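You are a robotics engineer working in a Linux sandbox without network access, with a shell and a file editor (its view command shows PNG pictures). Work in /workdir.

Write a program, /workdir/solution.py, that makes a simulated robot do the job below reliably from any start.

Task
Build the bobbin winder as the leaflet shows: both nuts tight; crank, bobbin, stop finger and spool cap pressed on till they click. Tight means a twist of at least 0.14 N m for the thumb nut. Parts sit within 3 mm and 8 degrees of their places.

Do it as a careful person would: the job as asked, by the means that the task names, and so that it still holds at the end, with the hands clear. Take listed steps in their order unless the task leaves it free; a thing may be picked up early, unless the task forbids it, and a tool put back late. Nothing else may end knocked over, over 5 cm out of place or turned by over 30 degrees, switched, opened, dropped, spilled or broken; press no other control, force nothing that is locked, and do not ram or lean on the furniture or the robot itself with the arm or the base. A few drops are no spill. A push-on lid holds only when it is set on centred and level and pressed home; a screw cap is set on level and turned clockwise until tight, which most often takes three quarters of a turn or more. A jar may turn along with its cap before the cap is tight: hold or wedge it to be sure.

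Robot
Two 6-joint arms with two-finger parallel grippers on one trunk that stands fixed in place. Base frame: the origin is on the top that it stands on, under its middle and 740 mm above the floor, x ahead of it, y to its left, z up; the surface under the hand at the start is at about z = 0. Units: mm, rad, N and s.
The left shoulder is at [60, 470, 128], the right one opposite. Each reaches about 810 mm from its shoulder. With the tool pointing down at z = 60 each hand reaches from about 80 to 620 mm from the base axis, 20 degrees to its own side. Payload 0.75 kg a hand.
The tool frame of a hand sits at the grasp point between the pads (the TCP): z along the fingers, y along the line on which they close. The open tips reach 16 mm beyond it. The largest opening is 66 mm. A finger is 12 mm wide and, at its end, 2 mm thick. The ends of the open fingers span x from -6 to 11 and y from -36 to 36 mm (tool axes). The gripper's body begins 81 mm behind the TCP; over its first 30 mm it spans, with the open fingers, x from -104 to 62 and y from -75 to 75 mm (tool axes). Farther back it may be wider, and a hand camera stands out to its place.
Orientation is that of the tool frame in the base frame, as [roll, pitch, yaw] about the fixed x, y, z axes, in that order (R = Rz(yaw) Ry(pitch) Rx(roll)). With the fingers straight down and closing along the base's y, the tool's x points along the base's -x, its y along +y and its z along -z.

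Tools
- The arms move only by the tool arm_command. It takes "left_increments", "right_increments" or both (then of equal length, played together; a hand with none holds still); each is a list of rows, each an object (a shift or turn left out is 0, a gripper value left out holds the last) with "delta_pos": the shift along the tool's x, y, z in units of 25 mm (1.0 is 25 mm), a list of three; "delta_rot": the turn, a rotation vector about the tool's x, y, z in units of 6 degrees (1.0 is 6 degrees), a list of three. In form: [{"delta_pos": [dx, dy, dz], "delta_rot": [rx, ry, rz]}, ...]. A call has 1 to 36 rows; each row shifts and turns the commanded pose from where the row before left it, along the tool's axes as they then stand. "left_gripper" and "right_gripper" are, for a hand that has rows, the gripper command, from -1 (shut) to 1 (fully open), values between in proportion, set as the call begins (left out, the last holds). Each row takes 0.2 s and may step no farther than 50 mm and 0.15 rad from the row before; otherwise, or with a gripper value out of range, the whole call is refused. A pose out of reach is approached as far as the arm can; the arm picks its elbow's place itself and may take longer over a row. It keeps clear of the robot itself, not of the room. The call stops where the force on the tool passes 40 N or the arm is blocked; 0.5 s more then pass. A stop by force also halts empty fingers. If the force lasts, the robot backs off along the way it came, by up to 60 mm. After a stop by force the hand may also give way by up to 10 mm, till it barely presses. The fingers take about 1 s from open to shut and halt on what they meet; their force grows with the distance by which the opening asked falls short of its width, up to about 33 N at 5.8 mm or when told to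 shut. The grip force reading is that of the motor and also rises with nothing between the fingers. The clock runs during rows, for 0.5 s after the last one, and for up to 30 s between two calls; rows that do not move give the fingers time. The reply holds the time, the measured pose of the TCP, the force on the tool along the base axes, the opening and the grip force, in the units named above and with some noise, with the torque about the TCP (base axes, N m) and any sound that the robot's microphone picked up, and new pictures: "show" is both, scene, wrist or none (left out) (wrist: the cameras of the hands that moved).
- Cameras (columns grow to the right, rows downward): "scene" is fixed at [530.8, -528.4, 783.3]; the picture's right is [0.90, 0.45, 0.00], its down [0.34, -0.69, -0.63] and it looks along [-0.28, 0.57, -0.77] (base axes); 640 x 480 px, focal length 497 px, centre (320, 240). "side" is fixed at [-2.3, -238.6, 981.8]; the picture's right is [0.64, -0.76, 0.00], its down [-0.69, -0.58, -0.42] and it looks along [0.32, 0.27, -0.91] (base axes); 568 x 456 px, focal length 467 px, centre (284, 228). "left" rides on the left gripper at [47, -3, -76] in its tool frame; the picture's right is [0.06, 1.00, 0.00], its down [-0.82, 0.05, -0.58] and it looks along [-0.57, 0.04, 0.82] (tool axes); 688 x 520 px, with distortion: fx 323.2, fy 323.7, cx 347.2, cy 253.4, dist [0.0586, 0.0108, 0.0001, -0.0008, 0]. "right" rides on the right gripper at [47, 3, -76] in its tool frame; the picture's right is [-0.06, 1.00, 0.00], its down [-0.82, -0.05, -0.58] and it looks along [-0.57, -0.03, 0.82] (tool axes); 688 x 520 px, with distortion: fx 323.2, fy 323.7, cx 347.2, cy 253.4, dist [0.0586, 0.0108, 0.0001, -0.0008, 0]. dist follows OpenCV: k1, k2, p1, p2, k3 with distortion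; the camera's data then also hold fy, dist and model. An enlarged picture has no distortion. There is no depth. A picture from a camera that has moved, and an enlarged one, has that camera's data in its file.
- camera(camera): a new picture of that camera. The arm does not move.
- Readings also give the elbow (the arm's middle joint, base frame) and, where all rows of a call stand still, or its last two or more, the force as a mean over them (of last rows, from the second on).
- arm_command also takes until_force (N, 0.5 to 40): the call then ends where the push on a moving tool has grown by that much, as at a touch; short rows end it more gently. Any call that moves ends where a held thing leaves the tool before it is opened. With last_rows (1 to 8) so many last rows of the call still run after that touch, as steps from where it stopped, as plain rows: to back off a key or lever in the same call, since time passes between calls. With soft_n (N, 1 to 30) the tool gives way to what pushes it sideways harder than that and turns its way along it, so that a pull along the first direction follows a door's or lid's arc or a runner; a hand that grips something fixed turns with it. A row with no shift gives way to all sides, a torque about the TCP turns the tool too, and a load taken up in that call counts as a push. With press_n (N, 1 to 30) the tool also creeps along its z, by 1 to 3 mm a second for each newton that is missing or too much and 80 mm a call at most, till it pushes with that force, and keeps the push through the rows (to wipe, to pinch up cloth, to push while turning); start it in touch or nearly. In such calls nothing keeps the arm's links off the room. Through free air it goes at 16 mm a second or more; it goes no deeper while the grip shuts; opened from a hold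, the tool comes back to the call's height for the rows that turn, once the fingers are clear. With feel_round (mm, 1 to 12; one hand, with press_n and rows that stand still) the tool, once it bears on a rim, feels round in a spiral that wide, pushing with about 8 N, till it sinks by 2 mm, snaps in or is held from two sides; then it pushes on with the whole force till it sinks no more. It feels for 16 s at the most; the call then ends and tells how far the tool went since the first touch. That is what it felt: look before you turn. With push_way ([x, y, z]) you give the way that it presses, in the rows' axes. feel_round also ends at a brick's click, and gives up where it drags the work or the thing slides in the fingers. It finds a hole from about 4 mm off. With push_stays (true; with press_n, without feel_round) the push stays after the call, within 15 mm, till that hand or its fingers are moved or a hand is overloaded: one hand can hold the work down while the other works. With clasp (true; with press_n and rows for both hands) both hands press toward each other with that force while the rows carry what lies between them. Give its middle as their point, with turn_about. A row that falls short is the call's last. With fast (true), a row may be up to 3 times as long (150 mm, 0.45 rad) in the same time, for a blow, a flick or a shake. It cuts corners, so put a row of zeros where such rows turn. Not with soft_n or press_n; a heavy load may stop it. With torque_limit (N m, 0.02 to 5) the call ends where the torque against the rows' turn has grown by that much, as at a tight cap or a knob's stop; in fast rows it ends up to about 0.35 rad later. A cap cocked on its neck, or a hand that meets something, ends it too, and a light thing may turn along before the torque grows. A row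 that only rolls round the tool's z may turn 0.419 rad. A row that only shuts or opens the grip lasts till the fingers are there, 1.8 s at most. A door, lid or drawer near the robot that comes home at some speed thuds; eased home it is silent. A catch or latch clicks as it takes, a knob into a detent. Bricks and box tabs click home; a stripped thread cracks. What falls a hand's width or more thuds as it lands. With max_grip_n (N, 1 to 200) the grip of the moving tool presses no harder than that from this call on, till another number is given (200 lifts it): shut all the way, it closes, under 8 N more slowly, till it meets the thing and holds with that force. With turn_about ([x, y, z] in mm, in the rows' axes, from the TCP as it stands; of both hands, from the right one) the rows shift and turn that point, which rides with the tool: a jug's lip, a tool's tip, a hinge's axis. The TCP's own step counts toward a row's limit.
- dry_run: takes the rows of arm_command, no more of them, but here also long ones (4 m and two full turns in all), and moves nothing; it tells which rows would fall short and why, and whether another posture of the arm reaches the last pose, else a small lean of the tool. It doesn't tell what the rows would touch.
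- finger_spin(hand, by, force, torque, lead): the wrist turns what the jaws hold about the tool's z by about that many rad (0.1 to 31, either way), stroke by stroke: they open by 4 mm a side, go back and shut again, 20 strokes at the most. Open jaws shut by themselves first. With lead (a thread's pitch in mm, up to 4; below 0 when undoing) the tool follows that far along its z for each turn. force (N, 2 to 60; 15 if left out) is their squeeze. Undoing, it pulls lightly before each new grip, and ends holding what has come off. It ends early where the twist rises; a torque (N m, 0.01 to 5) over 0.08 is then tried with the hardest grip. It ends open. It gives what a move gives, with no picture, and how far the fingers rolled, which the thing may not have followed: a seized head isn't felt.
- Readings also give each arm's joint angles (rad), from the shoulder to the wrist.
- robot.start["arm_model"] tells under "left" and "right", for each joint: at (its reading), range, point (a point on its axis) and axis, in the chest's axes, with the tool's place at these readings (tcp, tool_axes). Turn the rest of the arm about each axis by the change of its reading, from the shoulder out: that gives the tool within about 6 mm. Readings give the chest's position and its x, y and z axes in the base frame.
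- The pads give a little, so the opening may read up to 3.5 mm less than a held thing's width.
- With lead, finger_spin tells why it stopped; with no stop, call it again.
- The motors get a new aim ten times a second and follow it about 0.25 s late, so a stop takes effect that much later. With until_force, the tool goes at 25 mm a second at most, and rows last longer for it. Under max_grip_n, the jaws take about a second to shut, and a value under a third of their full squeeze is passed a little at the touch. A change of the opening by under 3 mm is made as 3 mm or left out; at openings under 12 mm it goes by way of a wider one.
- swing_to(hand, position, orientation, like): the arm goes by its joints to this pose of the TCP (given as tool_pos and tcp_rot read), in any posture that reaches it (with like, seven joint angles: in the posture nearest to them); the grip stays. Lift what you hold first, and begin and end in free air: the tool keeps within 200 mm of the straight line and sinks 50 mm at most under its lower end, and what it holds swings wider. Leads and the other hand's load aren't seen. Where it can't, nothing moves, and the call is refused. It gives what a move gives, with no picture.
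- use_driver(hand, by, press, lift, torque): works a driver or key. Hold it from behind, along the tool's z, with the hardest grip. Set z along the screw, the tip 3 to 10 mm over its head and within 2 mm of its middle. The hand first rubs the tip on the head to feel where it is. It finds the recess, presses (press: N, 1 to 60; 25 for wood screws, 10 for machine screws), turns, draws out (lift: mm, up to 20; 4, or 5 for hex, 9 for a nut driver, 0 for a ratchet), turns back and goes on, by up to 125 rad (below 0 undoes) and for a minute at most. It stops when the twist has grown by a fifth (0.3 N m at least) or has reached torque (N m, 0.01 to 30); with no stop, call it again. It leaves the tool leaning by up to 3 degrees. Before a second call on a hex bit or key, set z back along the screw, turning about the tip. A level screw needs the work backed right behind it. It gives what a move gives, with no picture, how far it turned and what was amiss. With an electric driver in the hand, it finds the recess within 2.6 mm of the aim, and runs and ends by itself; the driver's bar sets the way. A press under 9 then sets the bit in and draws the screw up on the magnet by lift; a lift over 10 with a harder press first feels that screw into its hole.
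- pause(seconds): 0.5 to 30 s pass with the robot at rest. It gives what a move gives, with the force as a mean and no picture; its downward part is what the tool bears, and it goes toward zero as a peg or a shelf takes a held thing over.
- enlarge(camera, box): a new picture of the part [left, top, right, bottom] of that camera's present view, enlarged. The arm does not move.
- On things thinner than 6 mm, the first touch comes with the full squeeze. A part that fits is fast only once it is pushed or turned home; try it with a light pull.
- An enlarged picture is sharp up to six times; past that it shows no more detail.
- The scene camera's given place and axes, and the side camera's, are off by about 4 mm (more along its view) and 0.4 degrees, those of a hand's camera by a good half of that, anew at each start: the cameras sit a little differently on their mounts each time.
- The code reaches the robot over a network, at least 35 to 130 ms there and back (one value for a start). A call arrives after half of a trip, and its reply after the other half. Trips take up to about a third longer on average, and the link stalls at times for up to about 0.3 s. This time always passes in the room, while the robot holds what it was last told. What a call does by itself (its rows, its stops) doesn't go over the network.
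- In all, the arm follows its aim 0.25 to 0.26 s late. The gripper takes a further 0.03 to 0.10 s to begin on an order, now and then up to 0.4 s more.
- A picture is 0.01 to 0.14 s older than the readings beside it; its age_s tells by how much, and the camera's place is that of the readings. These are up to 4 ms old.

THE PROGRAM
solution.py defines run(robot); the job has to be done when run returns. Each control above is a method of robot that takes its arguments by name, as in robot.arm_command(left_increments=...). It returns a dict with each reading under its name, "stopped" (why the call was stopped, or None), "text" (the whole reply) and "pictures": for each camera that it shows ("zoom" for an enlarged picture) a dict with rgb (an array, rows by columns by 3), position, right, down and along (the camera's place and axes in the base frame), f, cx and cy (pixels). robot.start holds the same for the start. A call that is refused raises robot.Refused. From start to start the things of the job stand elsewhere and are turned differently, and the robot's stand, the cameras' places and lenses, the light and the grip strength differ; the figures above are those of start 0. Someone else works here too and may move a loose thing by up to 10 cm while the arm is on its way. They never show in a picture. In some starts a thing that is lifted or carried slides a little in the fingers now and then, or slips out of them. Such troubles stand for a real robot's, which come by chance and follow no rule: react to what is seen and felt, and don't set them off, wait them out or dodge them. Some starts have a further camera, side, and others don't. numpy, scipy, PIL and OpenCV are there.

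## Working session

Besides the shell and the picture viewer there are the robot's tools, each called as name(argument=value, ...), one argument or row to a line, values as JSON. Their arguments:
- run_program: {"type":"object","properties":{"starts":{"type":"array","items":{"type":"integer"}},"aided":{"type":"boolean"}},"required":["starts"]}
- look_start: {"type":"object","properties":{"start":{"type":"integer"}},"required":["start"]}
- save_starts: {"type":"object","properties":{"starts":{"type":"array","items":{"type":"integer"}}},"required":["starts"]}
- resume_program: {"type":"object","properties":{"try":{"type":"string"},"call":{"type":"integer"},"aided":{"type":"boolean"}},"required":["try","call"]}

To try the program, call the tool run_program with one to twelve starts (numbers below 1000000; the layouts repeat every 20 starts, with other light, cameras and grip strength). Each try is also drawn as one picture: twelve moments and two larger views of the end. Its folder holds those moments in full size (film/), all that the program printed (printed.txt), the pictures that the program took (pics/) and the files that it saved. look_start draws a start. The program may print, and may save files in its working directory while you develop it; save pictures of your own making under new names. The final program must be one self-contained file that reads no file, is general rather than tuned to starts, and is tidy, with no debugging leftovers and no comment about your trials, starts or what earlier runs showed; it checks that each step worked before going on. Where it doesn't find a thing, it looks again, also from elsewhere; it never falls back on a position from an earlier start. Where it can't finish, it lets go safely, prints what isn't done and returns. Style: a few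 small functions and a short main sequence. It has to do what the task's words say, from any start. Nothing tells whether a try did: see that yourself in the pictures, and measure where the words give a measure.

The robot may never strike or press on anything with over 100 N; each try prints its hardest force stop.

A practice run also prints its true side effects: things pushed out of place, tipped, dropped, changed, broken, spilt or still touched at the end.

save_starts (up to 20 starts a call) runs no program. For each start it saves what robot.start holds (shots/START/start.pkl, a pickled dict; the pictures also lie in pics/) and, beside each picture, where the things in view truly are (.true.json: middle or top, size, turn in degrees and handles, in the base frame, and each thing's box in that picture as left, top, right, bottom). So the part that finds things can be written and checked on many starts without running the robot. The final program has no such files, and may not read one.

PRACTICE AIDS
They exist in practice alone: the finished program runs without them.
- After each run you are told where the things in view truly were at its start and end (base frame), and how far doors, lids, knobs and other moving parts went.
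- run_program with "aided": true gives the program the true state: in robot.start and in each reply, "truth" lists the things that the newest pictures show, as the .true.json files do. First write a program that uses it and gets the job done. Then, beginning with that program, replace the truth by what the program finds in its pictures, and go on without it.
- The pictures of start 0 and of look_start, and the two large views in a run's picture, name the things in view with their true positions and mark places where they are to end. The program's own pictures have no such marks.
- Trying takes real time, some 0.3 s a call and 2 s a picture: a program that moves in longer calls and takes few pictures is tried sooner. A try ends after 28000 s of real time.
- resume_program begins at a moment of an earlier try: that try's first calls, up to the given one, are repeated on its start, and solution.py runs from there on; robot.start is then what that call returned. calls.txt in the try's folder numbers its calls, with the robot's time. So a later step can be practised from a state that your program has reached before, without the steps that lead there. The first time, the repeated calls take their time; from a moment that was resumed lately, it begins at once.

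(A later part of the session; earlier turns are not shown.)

run_program(
  starts=[208,209,210,211,212,213,214,215,216,217,218,219],
)

```text
start 208: the program ran to its end; ended at 1638 s after 1154 calls; force stops 0; side effects: none; picture: runs/068_start208/film.png
truly, at the start (base frame, mm): drive wheel middle [53.0, -250.0, 24.0], turned -92.0 degrees; idler hub middle [-11.0, 125.0, 7.0], turned 114.0 degrees; rubber tyre middle [123.0, 199.0, 5.0], turned -122.0 degrees; spindle middle [165.0, -240.0, 23.0], turned 83.0 degrees; bridge plate middle [273.0, -24.0, 16.0], turned -90.0 degrees; spool pin middle [220.0, 139.0, 49.0], turned -78.0 degrees; felt pad middle [198.0, 241.0, 20.0], turned -78.0 degrees; thread spool middle [314.0, 107.0, 26.0], turned 155.0 degrees; thread guide middle [209.0, 190.0, 32.0], turned -78.0 degrees; thumb nut middle [284.0, -337.0, 7.0], turned 31.0 degrees; thumb nut middle [170.0, -411.0, 7.0], turned 6.0 degrees; crank middle [396.0, -403.0, 8.0], turned 165.0 degrees; bobbin middle [92.0, 315.0, 6.0], turned -126.0 degrees; stop finger middle [324.0, -217.0, 6.0], turned 155.0 degrees; spool cap middle [338.0, -3.0, 6.0], turned -117.0 degrees; leaflet middle [477.0, -64.0, 133.0], turned -89.0 degrees
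truly, at the end (base frame, mm): drive wheel middle [105.0, -121.0, 42.0], turned -106.0 degrees; idler hub middle [103.0, -78.0, 25.0], turned 175.0 degrees; rubber tyre middle [104.0, -78.0, 26.0], turned -135.0 degrees; spindle middle [103.0, -52.0, 41.0], turned 113.0 degrees; bridge plate middle [104.0, -96.0, 38.0], turned -89.0 degrees; spool pin middle [133.0, 20.0, 57.0], turned -89.0 degrees; felt pad middle [133.0, 19.0, 32.0], turned -88.0 degrees; thread spool middle [132.0, 19.0, 60.0], turned 142.0 degrees; thread guide middle [147.0, -13.0, 40.0], turned -88.0 degrees; thumb nut middle [102.0, -24.0, 48.0], turned 67.0 degrees; thumb nut middle [106.0, -166.0, 48.0], turned -6.0 degrees; crank middle [105.0, -137.0, 73.0], turned -88.0 degrees; bobbin middle [103.0, -52.0, 56.0], turned -138.0 degrees; stop finger middle [130.0, -51.0, 56.0], turned -92.0 degrees; spool cap middle [133.0, 20.0, 93.0], turned -130.0 degrees; pin rest middle [209.0, 189.0, 13.0], turned -78.0 degrees
The bobbin winder is built.

start 209: the program ran to its end; ended at 1709 s after 1136 calls; force stops 0; side effects: none; picture: runs/068_start209/film.png
truly, at the start (base frame, mm): drive wheel middle [101.0, -336.0, 24.0], turned -53.0 degrees; idler hub middle [432.0, 132.0, 7.0], turned -94.0 degrees; rubber tyre middle [177.0, 369.0, 5.0], turned -59.0 degrees; spindle middle [309.0, 69.0, 23.0], turned 159.0 degrees; bridge plate middle [365.0, -48.0, 16.0], turned -57.0 degrees; spool pin middle [357.0, 147.0, 49.0], turned -62.0 degrees; felt pad middle [309.0, 239.0, 20.0], turned -62.0 degrees; thread spool middle [229.0, 114.0, 26.0], turned -166.0 degrees; thread guide middle [333.0, 193.0, 32.0], turned -62.0 degrees; thumb nut middle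 [436.0, -274.0, 7.0], turned -139.0 degrees; thumb nut middle [282.0, -377.0, 7.0], turned 125.0 degrees; crank middle [361.0, -232.0, 8.0], turned -173.0 degrees; bobbin middle [420.0, 72.0, 6.0], turned 105.0 degrees; stop finger middle [45.0, -149.0, 6.0], turned -45.0 degrees; spool cap middle [180.0, -304.0, 6.0], turned -15.0 degrees; pin rest middle [333.0, 193.0, 13.0], turned -62.0 degrees
truly, at the end (base frame, mm): drive wheel middle [193.0, -133.0, 42.0], turned -50.0 degrees; idler hub middle [192.0, -90.0, 25.0], turned -112.0 degrees; rubber tyre middle [192.0, -90.0, 26.0], turned -74.0 degrees; spindle middle [192.0, -64.0, 41.0], turned 147.0 degrees; bridge plate middle [192.0, -107.0, 38.0], turned -89.0 degrees; spool pin middle [222.0, 9.0, 57.0], turned -86.0 degrees; felt pad middle [222.0, 8.0, 32.0], turned -104.0 degrees; thread spool middle [198.0, 209.0, 15.0], turned -174.0 degrees; thread guide middle [237.0, -26.0, 40.0], turned -89.0 degrees; thumb nut middle [191.0, -36.0, 48.0], turned -122.0 degrees; thumb nut middle [194.0, -178.0, 48.0], turned 133.0 degrees; crank middle [194.0, -149.0, 73.0], turned -87.0 degrees; bobbin middle [192.0, -64.0, 56.0], turned 75.0 degrees; stop finger middle [219.0, -64.0, 56.0], turned -88.0 degrees; spool cap middle [180.0, -304.0, 6.0], turned -15.0 degrees; pin rest middle [335.0, 190.0, 13.0], turned -63.0 degrees
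thread spool: the thread spool is not where it was
Stopped: the thread spool was not found
Not fitted: thread spool, spool cap

start 210: the program ran to its end; ended at 1603 s after 1094 calls; force stops 0; side effects: none; picture: runs/068_start210/film.png
truly, at the start (base frame, mm): drive wheel middle [138.0, -222.0, 24.0], turned 34.0 degrees; idler hub middle [253.0, 251.0, 7.0], turned 134.0 degrees; rubber tyre middle [352.0, 408.0, 5.0], turned 61.0 degrees; spindle middle [332.0, 333.0, 23.0], turned -73.0 degrees; bridge plate middle [393.0, 38.0, 16.0], turned -120.0 degrees; spool pin middle [423.0, 237.0, 49.0], turned -80.0 degrees; felt pad middle [405.0, 339.0, 20.0], turned -80.0 degrees; thread spool middle [103.0, 247.0, 26.0], turned -2.0 degrees; thread guide middle [414.0, 288.0, 32.0], turned -80.0 degrees; thumb nut middle [273.0, -317.0, 7.0], turned -127.0 degrees; thumb nut middle [293.0, -208.0, 7.0], turned 41.0 degrees; crank middle [363.0, -310.0, 8.0], turned 177.0 degrees; bobbin middle [184.0, 231.0, 6.0], turned 57.0 degrees; stop finger middle [143.0, -123.0, 6.0], turned 105.0 degrees; spool cap middle [387.0, -85.0, 6.0], turned 35.0 degrees; bridge rest middle [393.0, 39.0, 6.0], turned -120.0 degrees
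truly, at the end (base frame, mm): drive wheel middle [253.0, -14.0, 42.0], turned 21.0 degrees; idler hub middle [253.0, 29.0, 25.0], turned 106.0 degrees; rubber tyre middle [253.0, 29.0, 26.0], turned -7.0 degrees; spindle middle [253.0, 54.0, 41.0], turned -119.0 degrees; bridge plate middle [254.0, 11.0, 38.0], turned -90.0 degrees; spool pin middle [286.0, 125.0, 57.0], turned -94.0 degrees; felt pad middle [286.0, 125.0, 32.0], turned 15.0 degrees; thread spool middle [286.0, 126.0, 60.0], turned 13.0 degrees; thread guide middle [300.0, 93.0, 40.0], turned -90.0 degrees; thumb nut middle [253.0, -59.0, 48.0], turned -112.0 degrees; thumb nut middle [253.0, 83.0, 48.0], turned 22.0 degrees; crank middle [253.0, -30.0, 73.0], turned -90.0 degrees; bobbin middle [253.0, 54.0, 56.0], turned 42.0 degrees; stop finger middle [281.0, 55.0, 56.0], turned -93.0 degrees; spool cap middle [286.0, 125.0, 93.0], turned 38.0 degrees; pin rest middle [414.0, 287.0, 13.0], turned -80.0 degrees
idler hub: the idler hub is not where it was
The bobbin winder is built.

start 211: the program ran to its end; ended at 2145 s after 1426 calls; force stops 0; side effects: none; picture: runs/068_start211/film.png
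truly, at the start (base frame, mm): drive wheel middle [90.0, -244.0, 24.0], turned -91.0 degrees; idler hub middle [290.0, 375.0, 7.0], turned -45.0 degrees; rubber tyre middle [121.0, 211.0, 5.0], turned -144.0 degrees; spindle middle [200.0, 403.0, 23.0], turned -134.0 degrees; bridge plate middle [324.0, 68.0, 16.0], turned -101.0 degrees; spool pin middle [411.0, 136.0, 49.0], turned -92.0 degrees; felt pad middle [415.0, 240.0, 20.0], turned -92.0 degrees; thread spool middle [290.0, 254.0, 26.0], turned 37.0 degrees; thread guide middle [413.0, 188.0, 32.0], turned -92.0 degrees; thumb nut middle [267.0, -144.0, 7.0], turned -52.0 degrees; thumb nut middle [312.0, -329.0, 7.0], turned 73.0 degrees; crank middle [403.0, -162.0, 8.0], turned -131.0 degrees; bobbin middle [124.0, 340.0, 6.0], turned 27.0 degrees; stop finger middle [256.0, -200.0, 6.0], turned -84.0 degrees; spool cap middle [170.0, -156.0, 6.0], turned 10.0 degrees; pin rest middle [413.0, 188.0, 13.0], turned -92.0 degrees
truly, at the end (base frame, mm): drive wheel middle [203.0, -19.0, 42.0], turned -107.0 degrees; idler hub middle [203.0, 25.0, 25.0], turned 59.0 degrees; rubber tyre middle [203.0, 24.0, 26.0], turned -159.0 degrees; spindle middle [203.0, 50.0, 41.0], turned 120.0 degrees; bridge plate middle [204.0, 6.0, 38.0], turned -90.0 degrees; spool pin middle [236.0, 120.0, 57.0], turned -111.0 degrees; felt pad middle [236.0, 120.0, 32.0], turned 30.0 degrees; thread spool middle [236.0, 120.0, 60.0], turned 21.0 degrees; thread guide middle [249.0, 87.0, 40.0], turned -90.0 degrees; thumb nut middle [203.0, 78.0, 48.0], turned -32.0 degrees; thumb nut middle [202.0, -64.0, 48.0], turned 93.0 degrees; crank middle [202.0, -35.0, 73.0], turned -91.0 degrees; bobbin middle [203.0,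 50.0, 56.0], turned 43.0 degrees; stop finger middle [231.0, 49.0, 56.0], turned -91.0 degrees; spool cap middle [236.0, 120.0, 93.0], turned 29.0 degrees; pin rest middle [412.0, 186.0, 13.0], turned -92.0 degrees
idler hub: stopped in row 6 (left hand): the held thing left the tool; the commanded pose is now the measured one
idler hub: stopped in row 6 (left hand): the held thing left the tool; the commanded pose is now the measured one
idler hub: the fingers missed the idler hub
idler hub: the fingers missed the idler hub
spindle: the spindle has slid in the fingers
The bobbin winder is built.

start 212: the program ran to its end; ended at 1636 s after 1083 calls; force stops 0; side effects: none; picture: runs/068_start212/film.png
truly, at the start (base frame, mm): drive wheel middle [41.0, -242.0, 24.0], turned -60.0 degrees; idler hub middle [439.0, 54.0, 7.0], turned -14.0 degrees; rubber tyre middle [412.0, 265.0, 5.0], turned -6.0 degrees; spindle middle [247.0, 230.0, 23.0], turned 58.0 degrees; bridge plate middle [414.0, -123.0, 16.0], turned -101.0 degrees; spool pin middle [362.0, 80.0, 49.0], turned -91.0 degrees; felt pad middle [365.0, 184.0, 20.0], turned -91.0 degrees; thread spool middle [170.0, 89.0, 26.0], turned -176.0 degrees; thread guide middle [364.0, 132.0, 32.0], turned -91.0 degrees; thumb nut middle [356.0, -19.0, 7.0], turned 172.0 degrees; thumb nut middle [215.0, -484.0, 7.0], turned 103.0 degrees; crank middle [248.0, -251.0, 8.0], turned -4.0 degrees; bobbin middle [217.0, 99.0, 6.0], turned 3.0 degrees; stop finger middle [331.0, -246.0, 6.0], turned -77.0 degrees; spool cap middle [269.0, -386.0, 6.0], turned 112.0 degrees; winder base middle [270.0, -70.0, 29.0], turned -90.0 degrees
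truly, at the end (base frame, mm): drive wheel middle [250.0, -120.0, 42.0], turned -84.0 degrees; idler hub middle [248.0, -77.0, 25.0], turned -36.0 degrees; rubber tyre middle [248.0, -77.0, 26.0], turned -53.0 degrees; spindle middle [248.0, -52.0, 41.0], turned 30.0 degrees; bridge plate middle [250.0, -94.0, 38.0], turned -89.0 degrees; spool pin middle [278.0, 21.0, 57.0], turned -110.0 degrees; felt pad middle [278.0, 20.0, 32.0], turned 31.0 degrees; thread spool middle [278.0, 20.0, 60.0], turned -162.0 degrees; thread guide middle [293.0, -13.0, 40.0], turned -89.0 degrees; thumb nut middle [247.0, -23.0, 48.0], turned -179.0 degrees; thumb nut middle [251.0, -165.0, 48.0], turned 101.0 degrees; crank middle [250.0, -136.0, 73.0], turned -89.0 degrees; bobbin middle [248.0, -52.0, 56.0], turned -68.0 degrees; stop finger middle [275.0, -51.0, 56.0], turned -87.0 degrees; spool cap middle [278.0, 21.0, 93.0], turned 160.0 degrees; pin rest middle [364.0, 129.0, 13.0], turned -92.0 degrees
The bobbin winder is built.

start 213: the program ran to its end; ended at 1707 s after 1125 calls; force stops 0; side effects: none; picture: runs/068_start213/film.png
truly, at the start (base frame, mm): drive wheel middle [83.0, -249.0, 24.0], turned 139.0 degrees; idler hub middle [445.0, -35.0, 7.0], turned -82.0 degrees; rubber tyre middle [239.0, 315.0, 5.0], turned 20.0 degrees; spindle middle [242.0, 137.0, 23.0], turned -131.0 degrees; bridge plate middle [335.0, 23.0, 16.0], turned -112.0 degrees; spool pin middle [357.0, 173.0, 49.0], turned -88.0 degrees; felt pad middle [354.0, 277.0, 20.0], turned -88.0 degrees; thread spool middle [420.0, 306.0, 26.0], turned -165.0 degrees; thread guide middle [355.0, 225.0, 32.0], turned -88.0 degrees; thumb nut middle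 [317.0, -201.0, 7.0], turned -108.0 degrees; thumb nut middle [355.0, -289.0, 7.0], turned -175.0 degrees; crank middle [475.0, -297.0, 8.0], turned 18.0 degrees; bobbin middle [277.0, 230.0, 6.0], turned 36.0 degrees; stop finger middle [166.0, -205.0, 6.0], turned 98.0 degrees; spool cap middle [376.0, -113.0, 6.0], turned -83.0 degrees; pin rest middle [355.0, 225.0, 13.0], turned -88.0 degrees
truly, at the end (base frame, mm): drive wheel middle [201.0, -77.0, 42.0], turned 127.0 degrees; idler hub middle [200.0, -34.0, 25.0], turned 25.0 degrees; rubber tyre middle [200.0, -34.0, 26.0], turned -23.0 degrees; spindle middle [199.0, -8.0, 41.0], turned -144.0 degrees; bridge plate middle [200.0, -51.0, 38.0], turned -88.0 degrees; spool pin middle [228.0, 64.0, 57.0], turned -115.0 degrees; felt pad middle [229.0, 64.0, 32.0], turned -148.0 degrees; thread spool middle [229.0, 63.0, 60.0], turned 121.0 degrees; thread guide middle [244.0, 31.0, 40.0], turned -89.0 degrees; thumb nut middle [198.0, 20.0, 48.0], turned -113.0 degrees; thumb nut middle [202.0, -122.0, 48.0], turned -151.0 degrees; crank middle [202.0, -93.0, 73.0], turned -87.0 degrees; bobbin middle [199.0, -8.0, 56.0], turned 7.0 degrees; stop finger middle [226.0, -8.0, 56.0], turned -90.0 degrees; spool cap middle [228.0, 64.0, 93.0], turned -52.0 degrees; pin rest middle [356.0, 221.0, 13.0], turned -88.0 degrees
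thread spool: the thread spool is not where it was
The bobbin winder is built.

start 214: the program ran to its end; ended at 1810 s after 1244 calls; force stops 0; side effects: none; picture: runs/068_start214/film.png
truly, at the start (base frame, mm): drive wheel middle [266.0, -149.0, 24.0], turned 174.0 degrees; idler hub middle [193.0, 212.0, 7.0], turned 165.0 degrees; rubber tyre middle [39.0, 161.0, 5.0], turned 73.0 degrees; spindle middle [368.0, -37.0, 23.0], turned 39.0 degrees; bridge plate middle [286.0, 32.0, 16.0], turned -97.0 degrees; spool pin middle [306.0, 171.0, 49.0], turned -97.0 degrees; felt pad middle [319.0, 274.0, 20.0], turned -97.0 degrees; thread spool middle [164.0, 349.0, 26.0], turned -69.0 degrees; thread guide middle [312.0, 223.0, 32.0], turned -97.0 degrees; thumb nut middle [364.0, -231.0, 7.0], turned -52.0 degrees; thumb nut middle [268.0, -224.0, 7.0], turned 38.0 degrees; crank middle [-28.0, -252.0, 8.0], turned 136.0 degrees; bobbin middle [352.0, 96.0, 6.0], turned -38.0 degrees; stop finger middle [94.0, -4.0, 6.0], turned 4.0 degrees; spool cap middle [120.0, -294.0, 6.0], turned 34.0 degrees; leaflet middle [508.0, 49.0, 133.0], turned -91.0 degrees
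truly, at the end (base frame, mm): drive wheel middle [155.0, -16.0, 42.0], turned -170.0 degrees; idler hub middle [155.0, 27.0, 25.0], turned 145.0 degrees; rubber tyre middle [155.0, 27.0, 26.0], turned 77.0 degrees; spindle middle [155.0, 53.0, 41.0], turned 57.0 degrees; bridge plate middle [156.0, 11.0, 38.0], turned -90.0 degrees; spool pin middle [187.0, 124.0, 57.0], turned -120.0 degrees; felt pad middle [187.0, 124.0, 32.0], turned -149.0 degrees; thread spool middle [187.0, 124.0, 60.0], turned -97.0 degrees; thread guide middle [201.0, 91.0, 40.0], turned -90.0 degrees; thumb nut middle [155.0, 81.0, 48.0], turned 149.0 degrees; thumb nut middle [155.0, -61.0, 48.0], turned 43.0 degrees; crank middle [155.0, -31.0, 73.0], turned -90.0 degrees; bobbin middle [155.0, 53.0, 56.0], turned -67.0 degrees; stop finger middle [183.0, 53.0, 56.0], turned -90.0 degrees; spool cap middle [187.0, 124.0, 93.0], turned -118.0 degrees; pin rest middle [313.0, 222.0, 13.0], turned -97.0 degrees
idler hub: the idler hub is not where it was
crank: stopped in row 7 (right hand): the held thing left the tool; the commanded pose is now the measured one
The bobbin winder is built.

start 215: the program ran to its end; ended at 1703 s after 1134 calls; force stops 0; side effects: none; picture: runs/068_start215/film.png
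truly, at the start (base frame, mm): drive wheel middle [216.0, -232.0, 24.0], turned -31.0 degrees; idler hub middle [508.0, 213.0, 7.0], turned 180.0 degrees; rubber tyre middle [425.0, 348.0, 5.0], turned -21.0 degrees; spindle middle [216.0, 182.0, 23.0], turned 152.0 degrees; bridge plate middle [323.0, -40.0, 16.0], turned -87.0 degrees; spool pin middle [423.0, 159.0, 49.0], turned -88.0 degrees; felt pad middle [420.0, 263.0, 20.0], turned -88.0 degrees; thread spool middle [-3.0, 105.0, 26.0], turned -172.0 degrees; thread guide middle [422.0, 211.0, 32.0], turned -88.0 degrees; thumb nut middle [128.0, -115.0, 7.0], turned 58.0 degrees; thumb nut middle [89.0, -314.0, 7.0], turned -37.0 degrees; crank middle [293.0, -342.0, 8.0], turned -68.0 degrees; bobbin middle [336.0, 93.0, 6.0], turned 126.0 degrees; stop finger middle [140.0, -221.0, 6.0], turned 35.0 degrees; spool cap middle [395.0, -227.0, 6.0], turned 157.0 degrees; bridge rest middle [323.0, -39.0, 6.0], turned -87.0 degrees
truly, at the end (base frame, mm): drive wheel middle [203.0, -71.0, 42.0], turned -14.0 degrees; idler hub middle [202.0, -28.0, 25.0], turned -162.0 degrees; rubber tyre middle [202.0, -28.0, 26.0], turned -95.0 degrees; spindle middle [201.0, -2.0, 41.0], turned 139.0 degrees; bridge plate middle [203.0, -45.0, 38.0], turned -88.0 degrees; spool pin middle [231.0, 70.0, 57.0], turned -122.0 degrees; felt pad middle [231.0, 70.0, 32.0], turned -148.0 degrees; thread spool middle [230.0, 70.0, 60.0], turned 174.0 degrees; thread guide middle [246.0, 38.0, 40.0], turned -88.0 degrees; thumb nut middle [200.0, 26.0, 48.0], turned -75.0 degrees; thumb nut middle [205.0, -116.0, 48.0], turned -56.0 degrees; crank middle [204.0, -87.0, 73.0], turned -88.0 degrees; bobbin middle [201.0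, -2.0, 56.0], turned 113.0 degrees; stop finger middle [229.0, -2.0, 56.0], turned -88.0 degrees; spool cap middle [231.0, 70.0, 93.0], turned -157.0 degrees; pin rest middle [425.0, 209.0, 13.0], turned -89.0 degrees
stop finger: the stop finger is not where it was
The bobbin winder is built.

start 216: the program ran to its end; ended at 1624 s after 1070 calls; force stops 0; side effects: none; picture: runs/068_start216/film.png
truly, at the start (base frame, mm): drive wheel middle [287.0, -237.0, 24.0], turned 40.0 degrees; idler hub middle [54.0, 111.0, 7.0], turned -66.0 degrees; rubber tyre middle [196.0, 537.0, 5.0], turned 62.0 degrees; spindle middle [407.0, 308.0, 23.0], turned 87.0 degrees; bridge plate middle [343.0, 43.0, 16.0], turned -116.0 degrees; spool pin middle [306.0, 260.0, 49.0], turned -105.0 degrees; felt pad middle [334.0, 360.0, 20.0], turned -105.0 degrees; thread spool middle [210.0, 246.0, 26.0], turned -77.0 degrees; thread guide middle [320.0, 310.0, 32.0], turned -105.0 degrees; thumb nut middle [440.0, -180.0, 7.0], turned -65.0 degrees; thumb nut middle [213.0, -212.0, 7.0], turned 54.0 degrees; crank middle [440.0, -13.0, 8.0], turned 53.0 degrees; bobbin middle [429.0, 205.0, 6.0], turned -137.0 degrees; stop finger middle [183.0, -141.0, 6.0], turned 38.0 degrees; spool cap middle [394.0, -110.0, 6.0], turned -108.0 degrees; pin rest middle [320.0, 310.0, 13.0], turned -105.0 degrees
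truly, at the end (base frame, mm): drive wheel middle [202.0, 21.0, 42.0], turned 68.0 degrees; idler hub middle [202.0, 65.0, 25.0], turned -71.0 degrees; rubber tyre middle [202.0, 65.0, 26.0], turned -45.0 degrees; spindle middle [202.0, 90.0, 41.0], turned 40.0 degrees; bridge plate middle [202.0, 47.0, 38.0], turned -91.0 degrees; spool pin middle [235.0, 161.0, 57.0], turned -120.0 degrees; felt pad middle [236.0, 161.0, 32.0], turned 179.0 degrees; thread spool middle [236.0, 160.0, 60.0], turned -78.0 degrees; thread guide middle [249.0, 128.0, 40.0], turned -91.0 degrees; thumb nut middle [203.0, 118.0, 48.0], turned -44.0 degrees; thumb nut middle [201.0, -24.0, 48.0], turned 39.0 degrees; crank middle [201.0, 6.0, 73.0], turned -91.0 degrees; bobbin middle [202.0, 90.0, 56.0], turned -167.0 degrees; stop finger middle [230.0, 90.0, 56.0], turned -91.0 degrees; spool cap middle [235.0, 161.0, 93.0], turned -65.0 degrees; pin rest middle [323.0, 308.0, 13.0], turned -106.0 degrees
The bobbin winder is built.

start 217: the program ran to its end; ended at 1209 s after 810 calls; force stops 1, the hardest at 52 N; side effects: winder crank is still touched; picture: runs/068_start217/film.png
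truly, at the start (base frame, mm): drive wheel middle [250.0, -286.0, 24.0], turned 59.0 degrees; idler hub middle [433.0, 114.0, 7.0], turned 17.0 degrees; rubber tyre middle [209.0, 312.0, 5.0], turned -79.0 degrees; spindle middle [81.0, 259.0, 23.0], turned 59.0 degrees; bridge plate middle [324.0, 66.0, 16.0], turned -80.0 degrees; spool pin middle [338.0, 198.0, 49.0], turned -91.0 degrees; felt pad middle [340.0, 302.0, 20.0], turned -91.0 degrees; thread spool middle [165.0, 249.0, 26.0], turned -14.0 degrees; thread guide middle [339.0, 250.0, 32.0], turned -91.0 degrees; thumb nut middle [284.0, -217.0, 7.0], turned -43.0 degrees; thumb nut middle [328.0, -141.0, 7.0], turned -67.0 degrees; crank middle [410.0, -10.0, 8.0], turned 132.0 degrees; bobbin middle [426.0, 271.0, 6.0], turned 7.0 degrees; stop finger middle [77.0, 11.0, 6.0], turned -61.0 degrees; spool cap middle [434.0, -134.0, 6.0], turned -43.0 degrees; bridge rest middle [323.0, 67.0, 6.0], turned -80.0 degrees
truly, at the end (base frame, mm): drive wheel middle [204.0, 29.0, 42.0], turned 86.0 degrees; idler hub middle [205.0, 72.0, 25.0], turned -20.0 degrees; rubber tyre middle [205.0, 72.0, 26.0], turned -121.0 degrees; spindle middle [205.0, 98.0, 41.0], turned 73.0 degrees; bridge plate middle [204.0, 2.0, 38.0], turned 90.0 degrees; spool pin middle [338.0, 198.0, 49.0], turned -91.0 degrees; felt pad middle [340.0, 302.0, 20.0], turned -91.0 degrees; thread spool middle [165.0, 249.0, 26.0], turned -14.0 degrees; thread guide middle [339.0, 250.0, 32.0], turned -91.0 degrees; thumb nut middle [204.0, -16.0, 48.0], turned -61.0 degrees; thumb nut middle [205.0, 126.0, 48.0], turned -76.0 degrees; crank middle [110.0, -73.0, 106.0], turned -98.0 degrees; bobbin middle [205.0, 98.0, 56.0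], turned -24.0 degrees; stop finger middle [77.0, 11.0, 6.0], turned -61.0 degrees; spool cap middle [434.0, -134.0, 6.0], turned -43.0 degrees; winder base middle [218.0, 74.0, 29.0], turned -90.0 degrees
bridge plate: stopped in row 6 (left hand): the held thing left the tool; the commanded pose is now the measured one
crank: stopped in row 6 (right hand): the force on the tool passed its limit at 52 N (the readings are from after the stop); the commanded pose is now the measured one
Stopped: there is no place to put the crank down
Stopped: there is no place to put the crank down
Not fitted: crank, stop finger, thread guide, spool pin, felt pad, thread spool, spool cap

start 218: the program ran to its end; ended at 1625 s after 1084 calls; force stops 0; side effects: none; picture: runs/068_start218/film.png
truly, at the start (base frame, mm): drive wheel middle [312.0, -199.0, 24.0], turned 116.0 degrees; idler hub middle [87.0, 213.0, 7.0], turned 146.0 degrees; rubber tyre middle [220.0, 285.0, 5.0], turned 114.0 degrees; spindle middle [457.0, 310.0, 23.0], turned -71.0 degrees; bridge plate middle [318.0, -29.0, 16.0], turned -93.0 degrees; spool pin middle [337.0, 102.0, 49.0], turned -99.0 degrees; felt pad middle [353.0, 204.0, 20.0], turned -99.0 degrees; thread spool middle [223.0, 410.0, 26.0], turned 107.0 degrees; thread guide middle [345.0, 153.0, 32.0], turned -99.0 degrees; thumb nut middle [398.0, -192.0, 7.0], turned -36.0 degrees; crank middle [155.0, -222.0, 8.0], turned 125.0 degrees; bobbin middle [508.0, 280.0, 6.0], turned 28.0 degrees; stop finger middle [403.0, -19.0, 6.0], turned 121.0 degrees; spool cap middle [446.0, -291.0, 6.0], turned 110.0 degrees; bridge rest middle [318.0, -28.0, 6.0], turned -93.0 degrees; winder base middle [220.0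, -20.0, 29.0], turned -90.0 degrees
truly, at the end (base frame, mm): drive wheel middle [197.0, -83.0, 42.0], turned 148.0 degrees; idler hub middle [195.0, -40.0, 25.0], turned 148.0 degrees; rubber tyre middle [194.0, -40.0, 26.0], turned 66.0 degrees; spindle middle [193.0, -15.0, 41.0], turned -128.0 degrees; bridge plate middle [196.0, -58.0, 38.0], turned -87.0 degrees; spool pin middle [222.0, 58.0, 57.0], turned -124.0 degrees; felt pad middle [222.0, 58.0, 32.0], turned -149.0 degrees; thread spool middle [222.0, 58.0, 60.0], turned 49.0 degrees; thread guide middle [237.0, 25.0, 40.0], turned -87.0 degrees; thumb nut middle [199.0, -128.0, 48.0], turned -18.0 degrees; thumb nut middle [192.0, 13.0, 48.0], turned -31.0 degrees; crank middle [198.0, -99.0, 73.0], turned -87.0 degrees; bobbin middle [193.0, -15.0, 56.0], turned 63.0 degrees; stop finger middle [221.0, -13.0, 56.0], turned -87.0 degrees; spool cap middle [221.0, 58.0, 93.0], turned -12.0 degrees; pin rest middle [346.0, 150.0, 13.0], turned -100.0 degrees
The bobbin winder is built.

start 219: the program ran to its end; ended at 1756 s after 1204 calls; force stops 0; side effects: none; picture: runs/068_start219/film.png
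truly, at the start (base frame, mm): drive wheel middle [78.0, -255.0, 24.0], turned 152.0 degrees; idler hub middle [443.0, 161.0, 7.0], turned 19.0 degrees; rubber tyre middle [83.0, 211.0, 5.0], turned 174.0 degrees; spindle middle [384.0, 211.0, 23.0], turned -7.0 degrees; bridge plate middle [396.0, 1.0, 16.0], turned -101.0 degrees; spool pin middle [312.0, 248.0, 49.0], turned -70.0 degrees; felt pad middle [276.0, 346.0, 20.0], turned -70.0 degrees; thread spool middle [499.0, 312.0, 26.0], turned -140.0 degrees; thread guide middle [294.0, 297.0, 32.0], turned -70.0 degrees; thumb nut middle [487.0, -14.0, 7.0], turned -80.0 degrees; thumb nut middle [185.0, -102.0, 7.0], turned -166.0 degrees; crank middle [267.0, -263.0, 8.0], turned 21.0 degrees; bobbin middle [379.0, 438.0, 6.0], turned -30.0 degrees; stop finger middle [246.0, -145.0, 6.0], turned -30.0 degrees; spool cap middle [291.0, -374.0, 6.0], turned 16.0 degrees; winder base middle [270.0, 30.0, 29.0], turned -90.0 degrees
truly, at the end (base frame, mm): drive wheel middle [250.0, -10.0, 42.0], turned 120.0 degrees; idler hub middle [249.0, 33.0, 25.0], turned -25.0 degrees; rubber tyre middle [249.0, 33.0, 26.0], turned 170.0 degrees; spindle middle [249.0, 59.0, 41.0], turned -34.0 degrees; bridge plate middle [250.0, 16.0, 38.0], turned -89.0 degrees; spool pin middle [281.0, 130.0, 57.0], turned -94.0 degrees; felt pad middle [281.0, 130.0, 32.0], turned -134.0 degrees; thread spool middle [281.0, 130.0, 60.0], turned 175.0 degrees; thread guide middle [295.0, 97.0, 40.0], turned -90.0 degrees; thumb nut middle [249.0, 87.0, 48.0], turned -66.0 degrees; thumb nut middle [250.0, -55.0, 48.0], turned 108.0 degrees; crank middle [250.0, -26.0, 73.0], turned -90.0 degrees; bobbin middle [249.0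, 59.0, 56.0], turned -104.0 degrees; stop finger middle [277.0, 59.0, 56.0], turned -88.0 degrees; spool cap middle [281.0, 130.0, 93.0], turned 91.0 degrees; pin rest middle [294.0, 295.0, 13.0], turned -70.0 degrees
The bobbin winder is built.
```

```bash
cd /workdir; tail -40 runs/068_start209/log.txt | cut -c1-190; echo; grep -n "found\|PLAN\|TROUBLE\|FAILED" runs/068_start209/log.txt | cut -c1-160 | head -60
```

```text
      press z 61.1 [-2.3 -2.8 17. ] [ -0.1  -23.38  -8.79   5.12  -4.26  -3.27] 7.6
  base 866 [ 0.06 -0.   -0.25  0.11 -0.1   0.01] share 0.75
  inspect 867 [-0.45 -0.02  1.5  -0.05 -0.42  0.37] score 0.80 share 0.76
CHECKPOINT 9 867 clock 1313.1 09:53:46 cpu 123
PLAN thread guide left 867 seated yaw 27 0 lean -0
  seen 874 [-0.89 -0.96  2.   -0.41 -0.05 -0.77] score 0.60 share 0.83
  grasp [ 0.78 -0.49  0.35 -0.28 -0.22  0.2 ] width 4.8
  held 884 [-0.98 -0.18 -0.59  0.56 -1.33  0.04] tilt 1.2 share 0.86 0.87 pinch [ 2.83  0.05 10.95]
  base 885 [ 0.37  0.56  0.16  0.34  0.01 -0.02] share 0.79
   engage True 889 [ 0.21  0.53 -5.57  0.42 -0.13  0.41] F [-2.5 10.6  0.4] w 4.8
   down lead 14.0 890 [  0.4   -0.31 -13.4   -0.15   0.43   0.24] F [ 1.7 -6.8 12.8] w 4.8
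  base 897 [-0.18 -0.01 -0.02  0.29 -0.03  0.03] share 0.77
  inspect 898 [ 0.75  0.07 -0.06  0.39 -1.15  2.08] score 0.57 share 0.81
CHECKPOINT 10 898 clock 1358.9 09:54:32 cpu 127
PLAN spool pin left 898 seated yaw 312 285 lean -0
  seen 903 [-0.34  0.49  2.25  0.   -0.02 -0.  ] score 0.68 share 0.86
  grasp [-0.24 -1.31 -0.14  0.04 -0.31 -0.18] width 4.8
  held 915 [-0.1   0.38 -0.63 -0.39 -0.22  0.  ] tilt 0.3 share 0.86 0.87 pinch [ 3.66  0.03 10.43]
  base 916 [-0.62 -0.72 -0.44 -0.12 -0.13 -0.09] share 0.79
   engage True 933 [-0.07  1.25 -4.7   0.36  0.37 -0.03] F [-2.9  9.1 -1.3] w 4.8
   down lead 14.0 934 [  0.53   0.54 -13.34   0.14  -0.15   0.25] F [ 1.3 -1.8 10.2] w 4.8
  base 941 [ 0.02 -0.82 -0.95 -0.55 -0.25  0.01] share 0.76
  inspect 942 [-0.54  0.72  0.76 -2.13  0.42 -0.01] score 0.70 share 0.88
CHECKPOINT 11 942 clock 1420.7 09:55:33 cpu 132
PLAN felt pad left 942 seated yaw 312 270 lean -0
  seen 947 [-0.27  0.16  1.26 -0.33 -0.31 -0.  ] score 0.89 share 0.85
  grasp [-0.94 -0.45 -1.51 -0.09 -0.01 -0.05] width 32.8
  held 960 [-0.33  0.07 -0.22  0.08 -0.33  0.  ] tilt 0.3 share 0.81 0.81 pinch [2.08 0.07 9.48]
  base 961 [-0.24  0.67 -0.83 -0.2   0.15  0.02] share 0.75
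  mate spool pin [-0.34  3.95  0.03] share 0.88
   engage True 969 [-1.09  1.13 -6.66  0.76  0.06 -0.3 ] F [-1.4  6.5  0.7] w 32.8
   down lead 68.0 970 [  0.81  -2.28 -66.52  -0.13  -0.02   0.5 ] F [ 0.8 -3.9  4.4] w 32.8
  base 977 [ 0.09 -0.87 -1.65 -0.71 -0.45  0.14] share 0.69
  inspect 978 [ 0.03  1.13  1.29  0.18  0.22 -0.  ] score 0.87 share 0.86
CHECKPOINT 12 978 clock 1473.6 09:56:42 cpu 137
PLAN thread spool left 978 seated yaw 300 285 lean -0
  seen 984 [ -1.39 -11.54   0.4   -0.     0.08  -0.  ] score 0.04 share 0.16
TROUBLE 984 the thread spool is not where it was (array([228.57, 111.54,  67.72]), 40.7)
FAILED 1131 the thread spool was not found
END 1708.5

2:  found spool cap 0.84 [ 176.18 -304.3    -0.6 ] tilt 0
3:  found crank 0.67 [ 375.42 -249.55    8.84] tilt 88
4:  found thumb nut 0.73 [ 278.09 -380.55    2.98] tilt 0
5:  found stop finger 0.83 [  48.42 -145.97   -0.67] tilt 0
6:  found thumb nut 0.68 [ 431.86 -277.96    3.16] tilt 0
7:  found bobbin 0.55 [417.44  67.36  -0.7 ] tilt 0
8:  found bridge rest 0.79 [363.86 -50.57   0.13] tilt 0
9:  found drive wheel 0.80 [  95.99 -341.3    -0.15] tilt 0
10:  found spindle 0.65 [305.62  63.8   -1.61] tilt 0
11:  found thread spool 0.74 [227.86 112.59  -2.1 ] tilt 1
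12:  found rubber tyre 0.75 [178.33 364.83   1.24] tilt 0
13:  found pin rest 0.74 [333.02 191.93  -0.88] tilt 0
14:  found idler hub 0.65 [430.81 129.77   0.3 ] tilt 0
15:CHECKPOINT found 86 clock 142.4 09:30:35 cpu 41
22:PLAN drive wheel right 92 seated yaw 75 75 lean 9
32:PLAN idler hub left 133 seated yaw 315 270 lean -0
43:PLAN rubber tyre left 171 seated yaw 315 270 lean -0
54:PLAN spindle left 202 seated yaw 300 285 lean -0
64:PLAN bridge plate right 234 seated yaw 123 90 lean -0
75:PLAN thumb nut right 276 seated yaw 30 60 lean -0
110:PLAN thumb nut right 468 seated yaw 45 75 lean -0
148:PLAN bobbin left 677 seated yaw 315 285 lean -0
165:PLAN crank right 735 [ 320.  -240.    -0.5] yaw 92 240 lean 43
170:PLAN crank right 764 seated yaw 150 90 lean -0
188:PLAN stop finger right 822 seated yaw 45 0 lean -0
204:PLAN thread guide left 867 seated yaw 27 0 lean -0
214:PLAN spool pin left 898 seated yaw 312 285 lean -0
224:PLAN felt pad left 942 seated yaw 312 270 lean -0
235:PLAN thread spool left 978 seated yaw 300 285 lean -0
237:TROUBLE 984 the thread spool is not where it was (array([228.57, 111.54,  67.72]), 40.7)
238:FAILED 1131 the thread spool was not found
```

```bash
cd /workdir; cat src/75_find.py; awk '/PLAN bridge/{p=1} /PLAN thumb/{p=0} p' runs/068_start217/log.txt | cut -c1-190
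```

```text
# ------------------------------------------------------------------ finding the parts

Suspect = namedtuple("Suspect", "thing shape attitude handicap")
TABLE_TOP = [block(0, 0, 900, 900, -1, 0)]
TABLE = np.stack(np.meshgrid(np.arange(-70, 580, CELL), np.arange(-600, 600, CELL), 0.0), -1)[:, :, 0]
# Fingertips, yaw and lean of the left hand for views that cover its half of the table.
SURVEY = [((300, 510, 220), 0), ((260, 210, 260), 0.8), ((100, 110, 260), 0), ((260, 110, 260), 1.57),
          ((260, 160, 260), 0)]
# The roll and pitch with which fallen parts come to rest, and a handicap for each: a leaning fit
# is freer than the others, while undersides and shiny flanks show their edges less.
SIDE, HEAD, LEANING = (0, 1.57, 0), (3.14, 0, 0), (0, 0.42, 0.08)
FALLEN = [(CRANK, [(1.54, 0.08, 0), (-1.54, 0.08, 0)]), (STOP, [(1.57, 0.17, 0), (-1.57, 0.17, 0)]),
          (PLATE, [(0.42, 0, 0.08), (-0.42, 0, 0.08)]), (SPINDLE, [SIDE, (0, 1.77, 0)]),
          (NUT, [SIDE, (3.14, 0, -0.15), LEANING]), (BOBBIN, [(0, 1.57, -0.1), LEANING]),
          (HUB, [(0, 1.9, 0), HEAD, LEANING]), (CAP, [(0, 2.15, 0), HEAD, LEANING]),
          (WHEEL, [(0, 2.13, 0), LEANING]), (TYRE, [SIDE, LEANING]),
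          *((shape, [SIDE]) for shape in (GUIDE, PIN, SPOOL))]


def attitudes(part):
    """The part in each way that it may rest. Untouched parts but for the crank stand upright."""
    ways = [(0, 0, 0)]
    if part.touched or part.shape is CRANK:
        ways += next((ways for shape, ways in FALLEN if shape is part.shape), [LEANING])
    for *turn, handicap in ways:
        T = pose(turn=Rotation.from_euler("xy", turn).as_matrix())
        yield Suspect(part, part.shape, part.grounded(T), handicap)


def suspects(bench):
    """All that is still to be found."""
    found = [Suspect(rest, rest.laden(), np.eye(4), 0) for rest in bench.rests if rest.T is None]
    lost = {id(part.shape): part for part in bench.parts[::-1]
            if part.T is None and not part.rest and not part.fitted}
    return found + [suspect for part in lost.values() for suspect in attitudes(part)]


def boards(bench):
    """What the missing things may lie on, as pairs of shape and pose."""
    fallen = any(suspect.thing.touched for suspect in suspects(bench))
    raised = [(shape, T) for shape, T in bench.things() if fallen and shape in (BASE, PLATE, PIN_REST)]
    return [(TABLE_TOP, np.eye(4))] + raised


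def hidden_floor(view, things, level):
    """The cells of a level floor that these things hide from the camera, with a margin."""
    mask = np.zeros(TABLE.shape[:2], np.uint8)
    for shape, T in things:
        for solid in shape:
            sight = apply(T, cloud([solid], 12)) - view.eye
            flat = view.eye[:2] + sight[:, :2] * (view.eye[2] - level) / np.maximum(-sight[:, 2:], 40)
            cells = ((flat - TABLE[0, 0, :2]) / CELL).round().astype(np.int32)
            cv2.fillConvexPoly(mask, cv2.convexHull(cells), 1)
    return cv2.dilate(mask, np.ones((7, 7))) > 0


def patches(bench, view, board, at):
    """The outlines of what the picture shows on a board besides the known things."""
    radius, level = np.add(board[0].profile[-1], (0, at[2, 3]))
    floor = TABLE + level * UP
    things = [(shape[1:] if shape is board else shape, T) for shape, T in bench.things()]
    shade = cv2.GaussianBlur(np.log(view.rgb + 25), (0, 0), 1.2)
    slope = np.hypot(cv2.Sobel(shade, -1, 1, 0), cv2.Sobel(shade, -1, 0, 1)).max(2) / 8
    near = norm(floor - view.eye, axis=2) < min(1.6 * view.eye[2], 500)
    near &= (np.abs(apply(inv(at), floor))[..., :2] - radius + 4.5 < (board[0].hx, board[0].hy)).all(2)
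    busy = (view.sample(slope, view.pixels(floor)) > 0.03) & view.sees(floor) & near
    busy = (busy & ~hidden_floor(view, things, level)).astype(np.uint8)
    busy = cv2.morphologyEx(busy, cv2.MORPH_CLOSE, np.ones((3, 3)))
    outlines = cv2.findContours(busy, cv2.RETR_EXTERNAL, cv2.CHAIN_APPROX_NONE)[0]
    outlines = [floor[line[:, 0, 1], line[:, 0, 0]].astype(np.float32) for line in outlines]
    outlines = [line for line in outlines if min(cv2.minAreaRect(line[:, :2].copy())[1]) > 9]
    return sorted(outlines, key=len, reverse=True)


def paints(view):
    """The paint that each pixel shows."""
    r, g, b = np.moveaxis(np.log(tints(view) + 0.03), -1, 0)
    return np.select([r - g > 0.4, b - r > 0.4, g - b > 0.2, g < -1.1, g > 0.1],
                     [RED, BLUE, YELLOW, DARK, PLAIN | YELLOW], PLAIN)


def silhouette(view, shape, T):
    mask = np.zeros(view.blind.shape, np.uint8)
    for solid in shape:
        for span in zip(solid.profile, solid.profile[1:]):
            pixels = view.pixels(apply(T, cloud([solid._replace(profile=span)], 4)))
            cv2.fillConvexPoly(mask, cv2.convexHull(pixels.round().astype(np.int32)), 1)
    return mask


def blemish(view, painted, suspect, T):
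    """How much speaks against a suspect at T: strange paint on it, its paint round it on the
    table, or that the picture does not show it whole. On the base it mirrors strange paint."""
    inside, points = silhouette(view, suspect.shape, T), apply(T, cloud(suspect.shape))
    rim = cv2.dilate(inside, np.ones((7, 7))) > cv2.dilate(inside, np.ones((3, 3)))
    own, raised = suspect.thing.paints, points[:, 2].min() > 6
    strange = ((painted & own == 0) & (inside > 0)).sum() / max(inside.sum(), 1)
    spilt = ((painted & own > 0) & (painted & PLAIN == 0) & rim).sum() / max(rim.sum(), 1)
    hidden = 1 - view.sees(points).mean()
    allowed = 0.4 if raised else 0.02 if own & PLAIN else 0.2
    return 2 * max(strange - allowed, 0) + max(spilt - 0.1, 0) * (not raised) + 2 * max(hidden - 0.05, 0)


def lodged(view, ground, part, T):
    """T, brought along the line of sight till the part is clear of the ground."""
    sight = view.eye - middle_of(part.shape, T)
    poses = (pose(rise * sight / sight[2]) @ T for rise in range(0, 25, 2))
    return next((T for T in poses if ground.depth(apply(T, part.points)) < 1), T)


def match(view, patch, suspect, ground):
    """The suspect's likeliest pose in a patch, and how well its edges match there."""
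    attitude = lifted(suspect.attitude, patch[0, 2])
    points = apply(attitude, cloud(suspect.shape))
    middle, radius = cv2.minEnclosingCircle(points[:, :2].astype(np.float32))
    centre, extent = cv2.minEnclosingCircle(patch[:, :2].copy())
    if not (0.3 if suspect.thing.touched else 0.55) * radius < extent < radius + 70:
        return attitude, 0
    centre = view.on_level(view.pixels(np.r_[centre, patch[0, 2]]), points[:, 2].mean())[0]
    reach = abs(extent - radius) + 8
    turns = any(solid.hx for solid in suspect.shape) or askew(attitude)
    step = max(reach / (12 if turns else 25), radius / 30, 1)
    yaws = np.linspace(0, 2 * np.pi, int(2.5 * radius / step) if turns else 1, False)
    start = pose((-middle[0], -middle[1], 0)) @ attitude

    def edges(view, T):
        return view.edges(suspect.shape, T, max(radius / 25, 0.7))

    T = best_match([view], edges, [upright(*centre[:2], 0, yaw) @ start for yaw in yaws], reach, step)[0]
    leaning = 0.2 < tilt_of(T) < 0.8
    if suspect.thing.touched and not leaning:
        T = lodged(view, ground, suspect.thing, T)
    pivot, found = apply(T @ inv(start), (0, 0, patch[0, 2])), []
    propped = leaning or suspect.shape is PLATE
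    free = leeway(3, 6) if propped else leeway((3, 3, 1.5), (0.5, 0.5, 5 * turns))
    for turn in [0, np.pi] if radius > 60 else [0]:
        guess = best_match([view], edges, [nudged(T, np.r_[0, 0, 0, 0, 0, turn], pivot)], step, step / 2)[0]
        fit = fit_edges([view], edges, guess, free, (step, step / 2, 0.5, 0.3), pivot)
        found.append(best_match([view], edges, [fit.T], 0, 0.5))
    return max(found, key=lambda pair: pair[1])


def identify(bench, wide, painted, view, patch, least):
    """Tells which missing thing a patch shows, if any, and notes its place."""
    taken, ground, best = Relief(bench.things(), 0), bench.ground(), (least, None, None)
    for suspect in suspects(bench):
        T, score = match(view, patch, suspect, ground)
        middle = middle_of(suspect.shape, T)
        score -= suspect.handicap + 0.1 * missed(suspect.thing, middle)
        if score > best[0] and taken.depth(middle[None]) < 0:
            log('    suspect', suspect.thing.name, '%.2f %.2f' % (score, blemish(wide, painted, suspect, T)), middle, tilt_of(T)) if VERBOSE else 0  #dev
            score -= blemish(wide, painted, suspect, T)
            best = max(best, (score, suspect.thing, T), key=lambda found: found[0])
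    if best[1]:
        best[1].place(best[2])
        log('  found', best[1].name, '%.2f' % best[0], best[2][:3, 3], 'tilt %.0f' % (tilt_of(best[2]) * 57.3))  #dev


def search(bench, arm, least):
    """Looks for the missing things among what the hand's camera shows."""
    wide, tried = arm.look(), []
    rec('survey', arm.side, wide, bench.base)  #dev
    painted = paints(wide)
    while suspects(bench) and len(tried) < 20:
        fresh = [patch for board in boards(bench) for patch in patches(bench, wide, *board)
                 if all(norm(patch.mean(0) - place) > 6 for place in tried)]
        if not fresh:
            return
        tried.append(fresh[0].mean(0))
        view = arm.zoom(wide, around(fresh[0], 12))
        rec('patch', arm.side, view, None, patch=fresh[0])  #dev
        identify(bench, wide, painted, view, fresh[0], least)


def make_way(bench, arm):
    """Gets the other arm out of this one's way, and this one's fingers clear of things."""
    for other in bench.arms:
        if other is not arm and not other.parked:
            park(other, bench.things())
    points = apply(arm.hand, np.vstack([hand_cloud(width) for width in (0, 22, 44, 66)]))
    depth = Relief(bench.things(), 4).depth(points)
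    if depth > -4:
        arm.rise(depth + 8, 10)
    arm.sync()


def look_from(bench, arm, poses, least):
    """Searches from one pose after the other for as long as something is missing. A thing is
    taken as found where it matches at least so well."""
    things = bench.things() + UNKNOWN
    relief, points = Relief(things, 12), hand_cloud(66)
    for T in poses:
        if suspects(bench) and arm.posture(T) is not None and relief.depth(apply(T, points)) < -10:
            make_way(bench, arm)
            if arm.width < 60:
                arm.grip(66)
            travel(arm, T, things)
            search(bench, arm, least)


def survey(bench):
    """Searches the whole table, if need be again from other sides and less strictly."""
    for turn, least in ((0, 0.5), (0.6, 0.41), (-0.6, 0.35)):
        for arm in bench.arms:
            poses = [hand_at((x, y * arm.sign, z - 80 * abs(turn)), (yaw + turn) * arm.sign, 0.5)
                     for (x, y, z), yaw in SURVEY]
            look_from(bench, arm, poses, least)


def look_round(bench, spot):
    """Searches round a spot on the table from several sides."""
    arm = min(bench.arms, key=lambda arm: norm(arm.shoulder - spot))
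    ways = [[arm.viewpoint(spot, 270, yaw * arm.sign, lean) for lean in (0.4, 0.1, -0.2, -0.5, 0.7)]
            for yaw in (0, -1.57, 1.57, -0.8, 0.8, -2.4)]
    ways = [[T for T in way if arm.posture(T) is not None][:1] for way in ways]
    look_from(bench, arm, sum(ways, [])[:4], 0.43)


def look_afresh(bench, spot):
    """Searches round a spot, not trusting the places of the things there: a fall may shift them."""
    loose = bench.rests + [part for part in bench.parts if not (part.rest or part.fitted)]
    near = {thing: thing.T for thing in loose if thing.T is not None and norm(thing.T[:3, 3] - spot) < 150}
    for thing in near:
        thing.place(None)
    look_round(bench, spot)
    for thing, T in near.items():
        thing.place(T if thing.T is None else thing.T)


def find(bench, part):
    """Makes sure that the part's place is known: searches where it was last, then all over."""
    if part.T is not None and not part.rest and missed(part, middle_of(part.shape, part.T)) > 1:
        part.lose(part.T[:3, 3])
    for look in look_round, look_afresh:
        if part.T is None and part.last is not None:
            look(bench, part.last * (1, 1, 0))
    if part.T is None:
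        survey(bench)
    if part.T is None and part.rest:
        part.rest = None
        find(bench, part)
    if part.T is None:
        raise Failure(f"the {part.name} was not found")
PLAN bridge plate left 246 seated yaw 280 270 lean -0
  seen 251 [-0.03 -0.15 -0.39 -0.1   0.07  0.07] score 0.94 share 0.89
  grasp [-1.29  1.44 -1.38  0.24  0.06  0.12] width 27.0
   call 259 arm_command | clock: 362.8 / left joints allow a turn about the tool's z of: [2.618, -3.316] / stopped in row 6 (left hand): the held thing left the tool; the commanded pose is n
TROUBLE 259 stopped in row 6 (left hand): the held thing left the tool; the commanded pose is now the measured one (array([322.14,  67.55,  32.48]), 0.0)
  found bridge plate 0.84 [332.79  16.09  11.67] tilt 3
PLAN bridge plate left 267 seated yaw 101 270 lean -0
  seen 272 [-0.65  0.11 -0.16  0.84  0.53  0.36] score 0.66 share 0.64
  grasp [-2.34 -1.04  1.34 -0.3   0.17 -0.02] width 27.4
  held 285 [-0.25 -0.06 -0.48 -0.29 -0.39  1.26] tilt 0.7 share 0.63 0.63 pinch [ 1.85 -0.06 12.08]
  base 286 [ 0.32 -0.14 -0.05 -0.19  0.53 -0.11] share 0.75
   engage True 296 [-1.8   0.87 -5.19  0.63 -0.11 -0.04] F [-3.6  8.7  0.9] w 27.4
   down lead 23.6 297 [ -0.85  -0.55 -23.09  -0.05  -0.27  -0.16] F [-0.4 -2.5  6.6] w 27.4
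  base 304 [-0.56 -0.13  0.15 -0.34 -0.2   0.02] share 0.72
  inspect 305 [ 0.26  0.92 -0.2   0.3  -0.3   0.15] score 0.66 share 0.69
CHECKPOINT 4 305 clock 428.0 09:36:44 cpu 62
```

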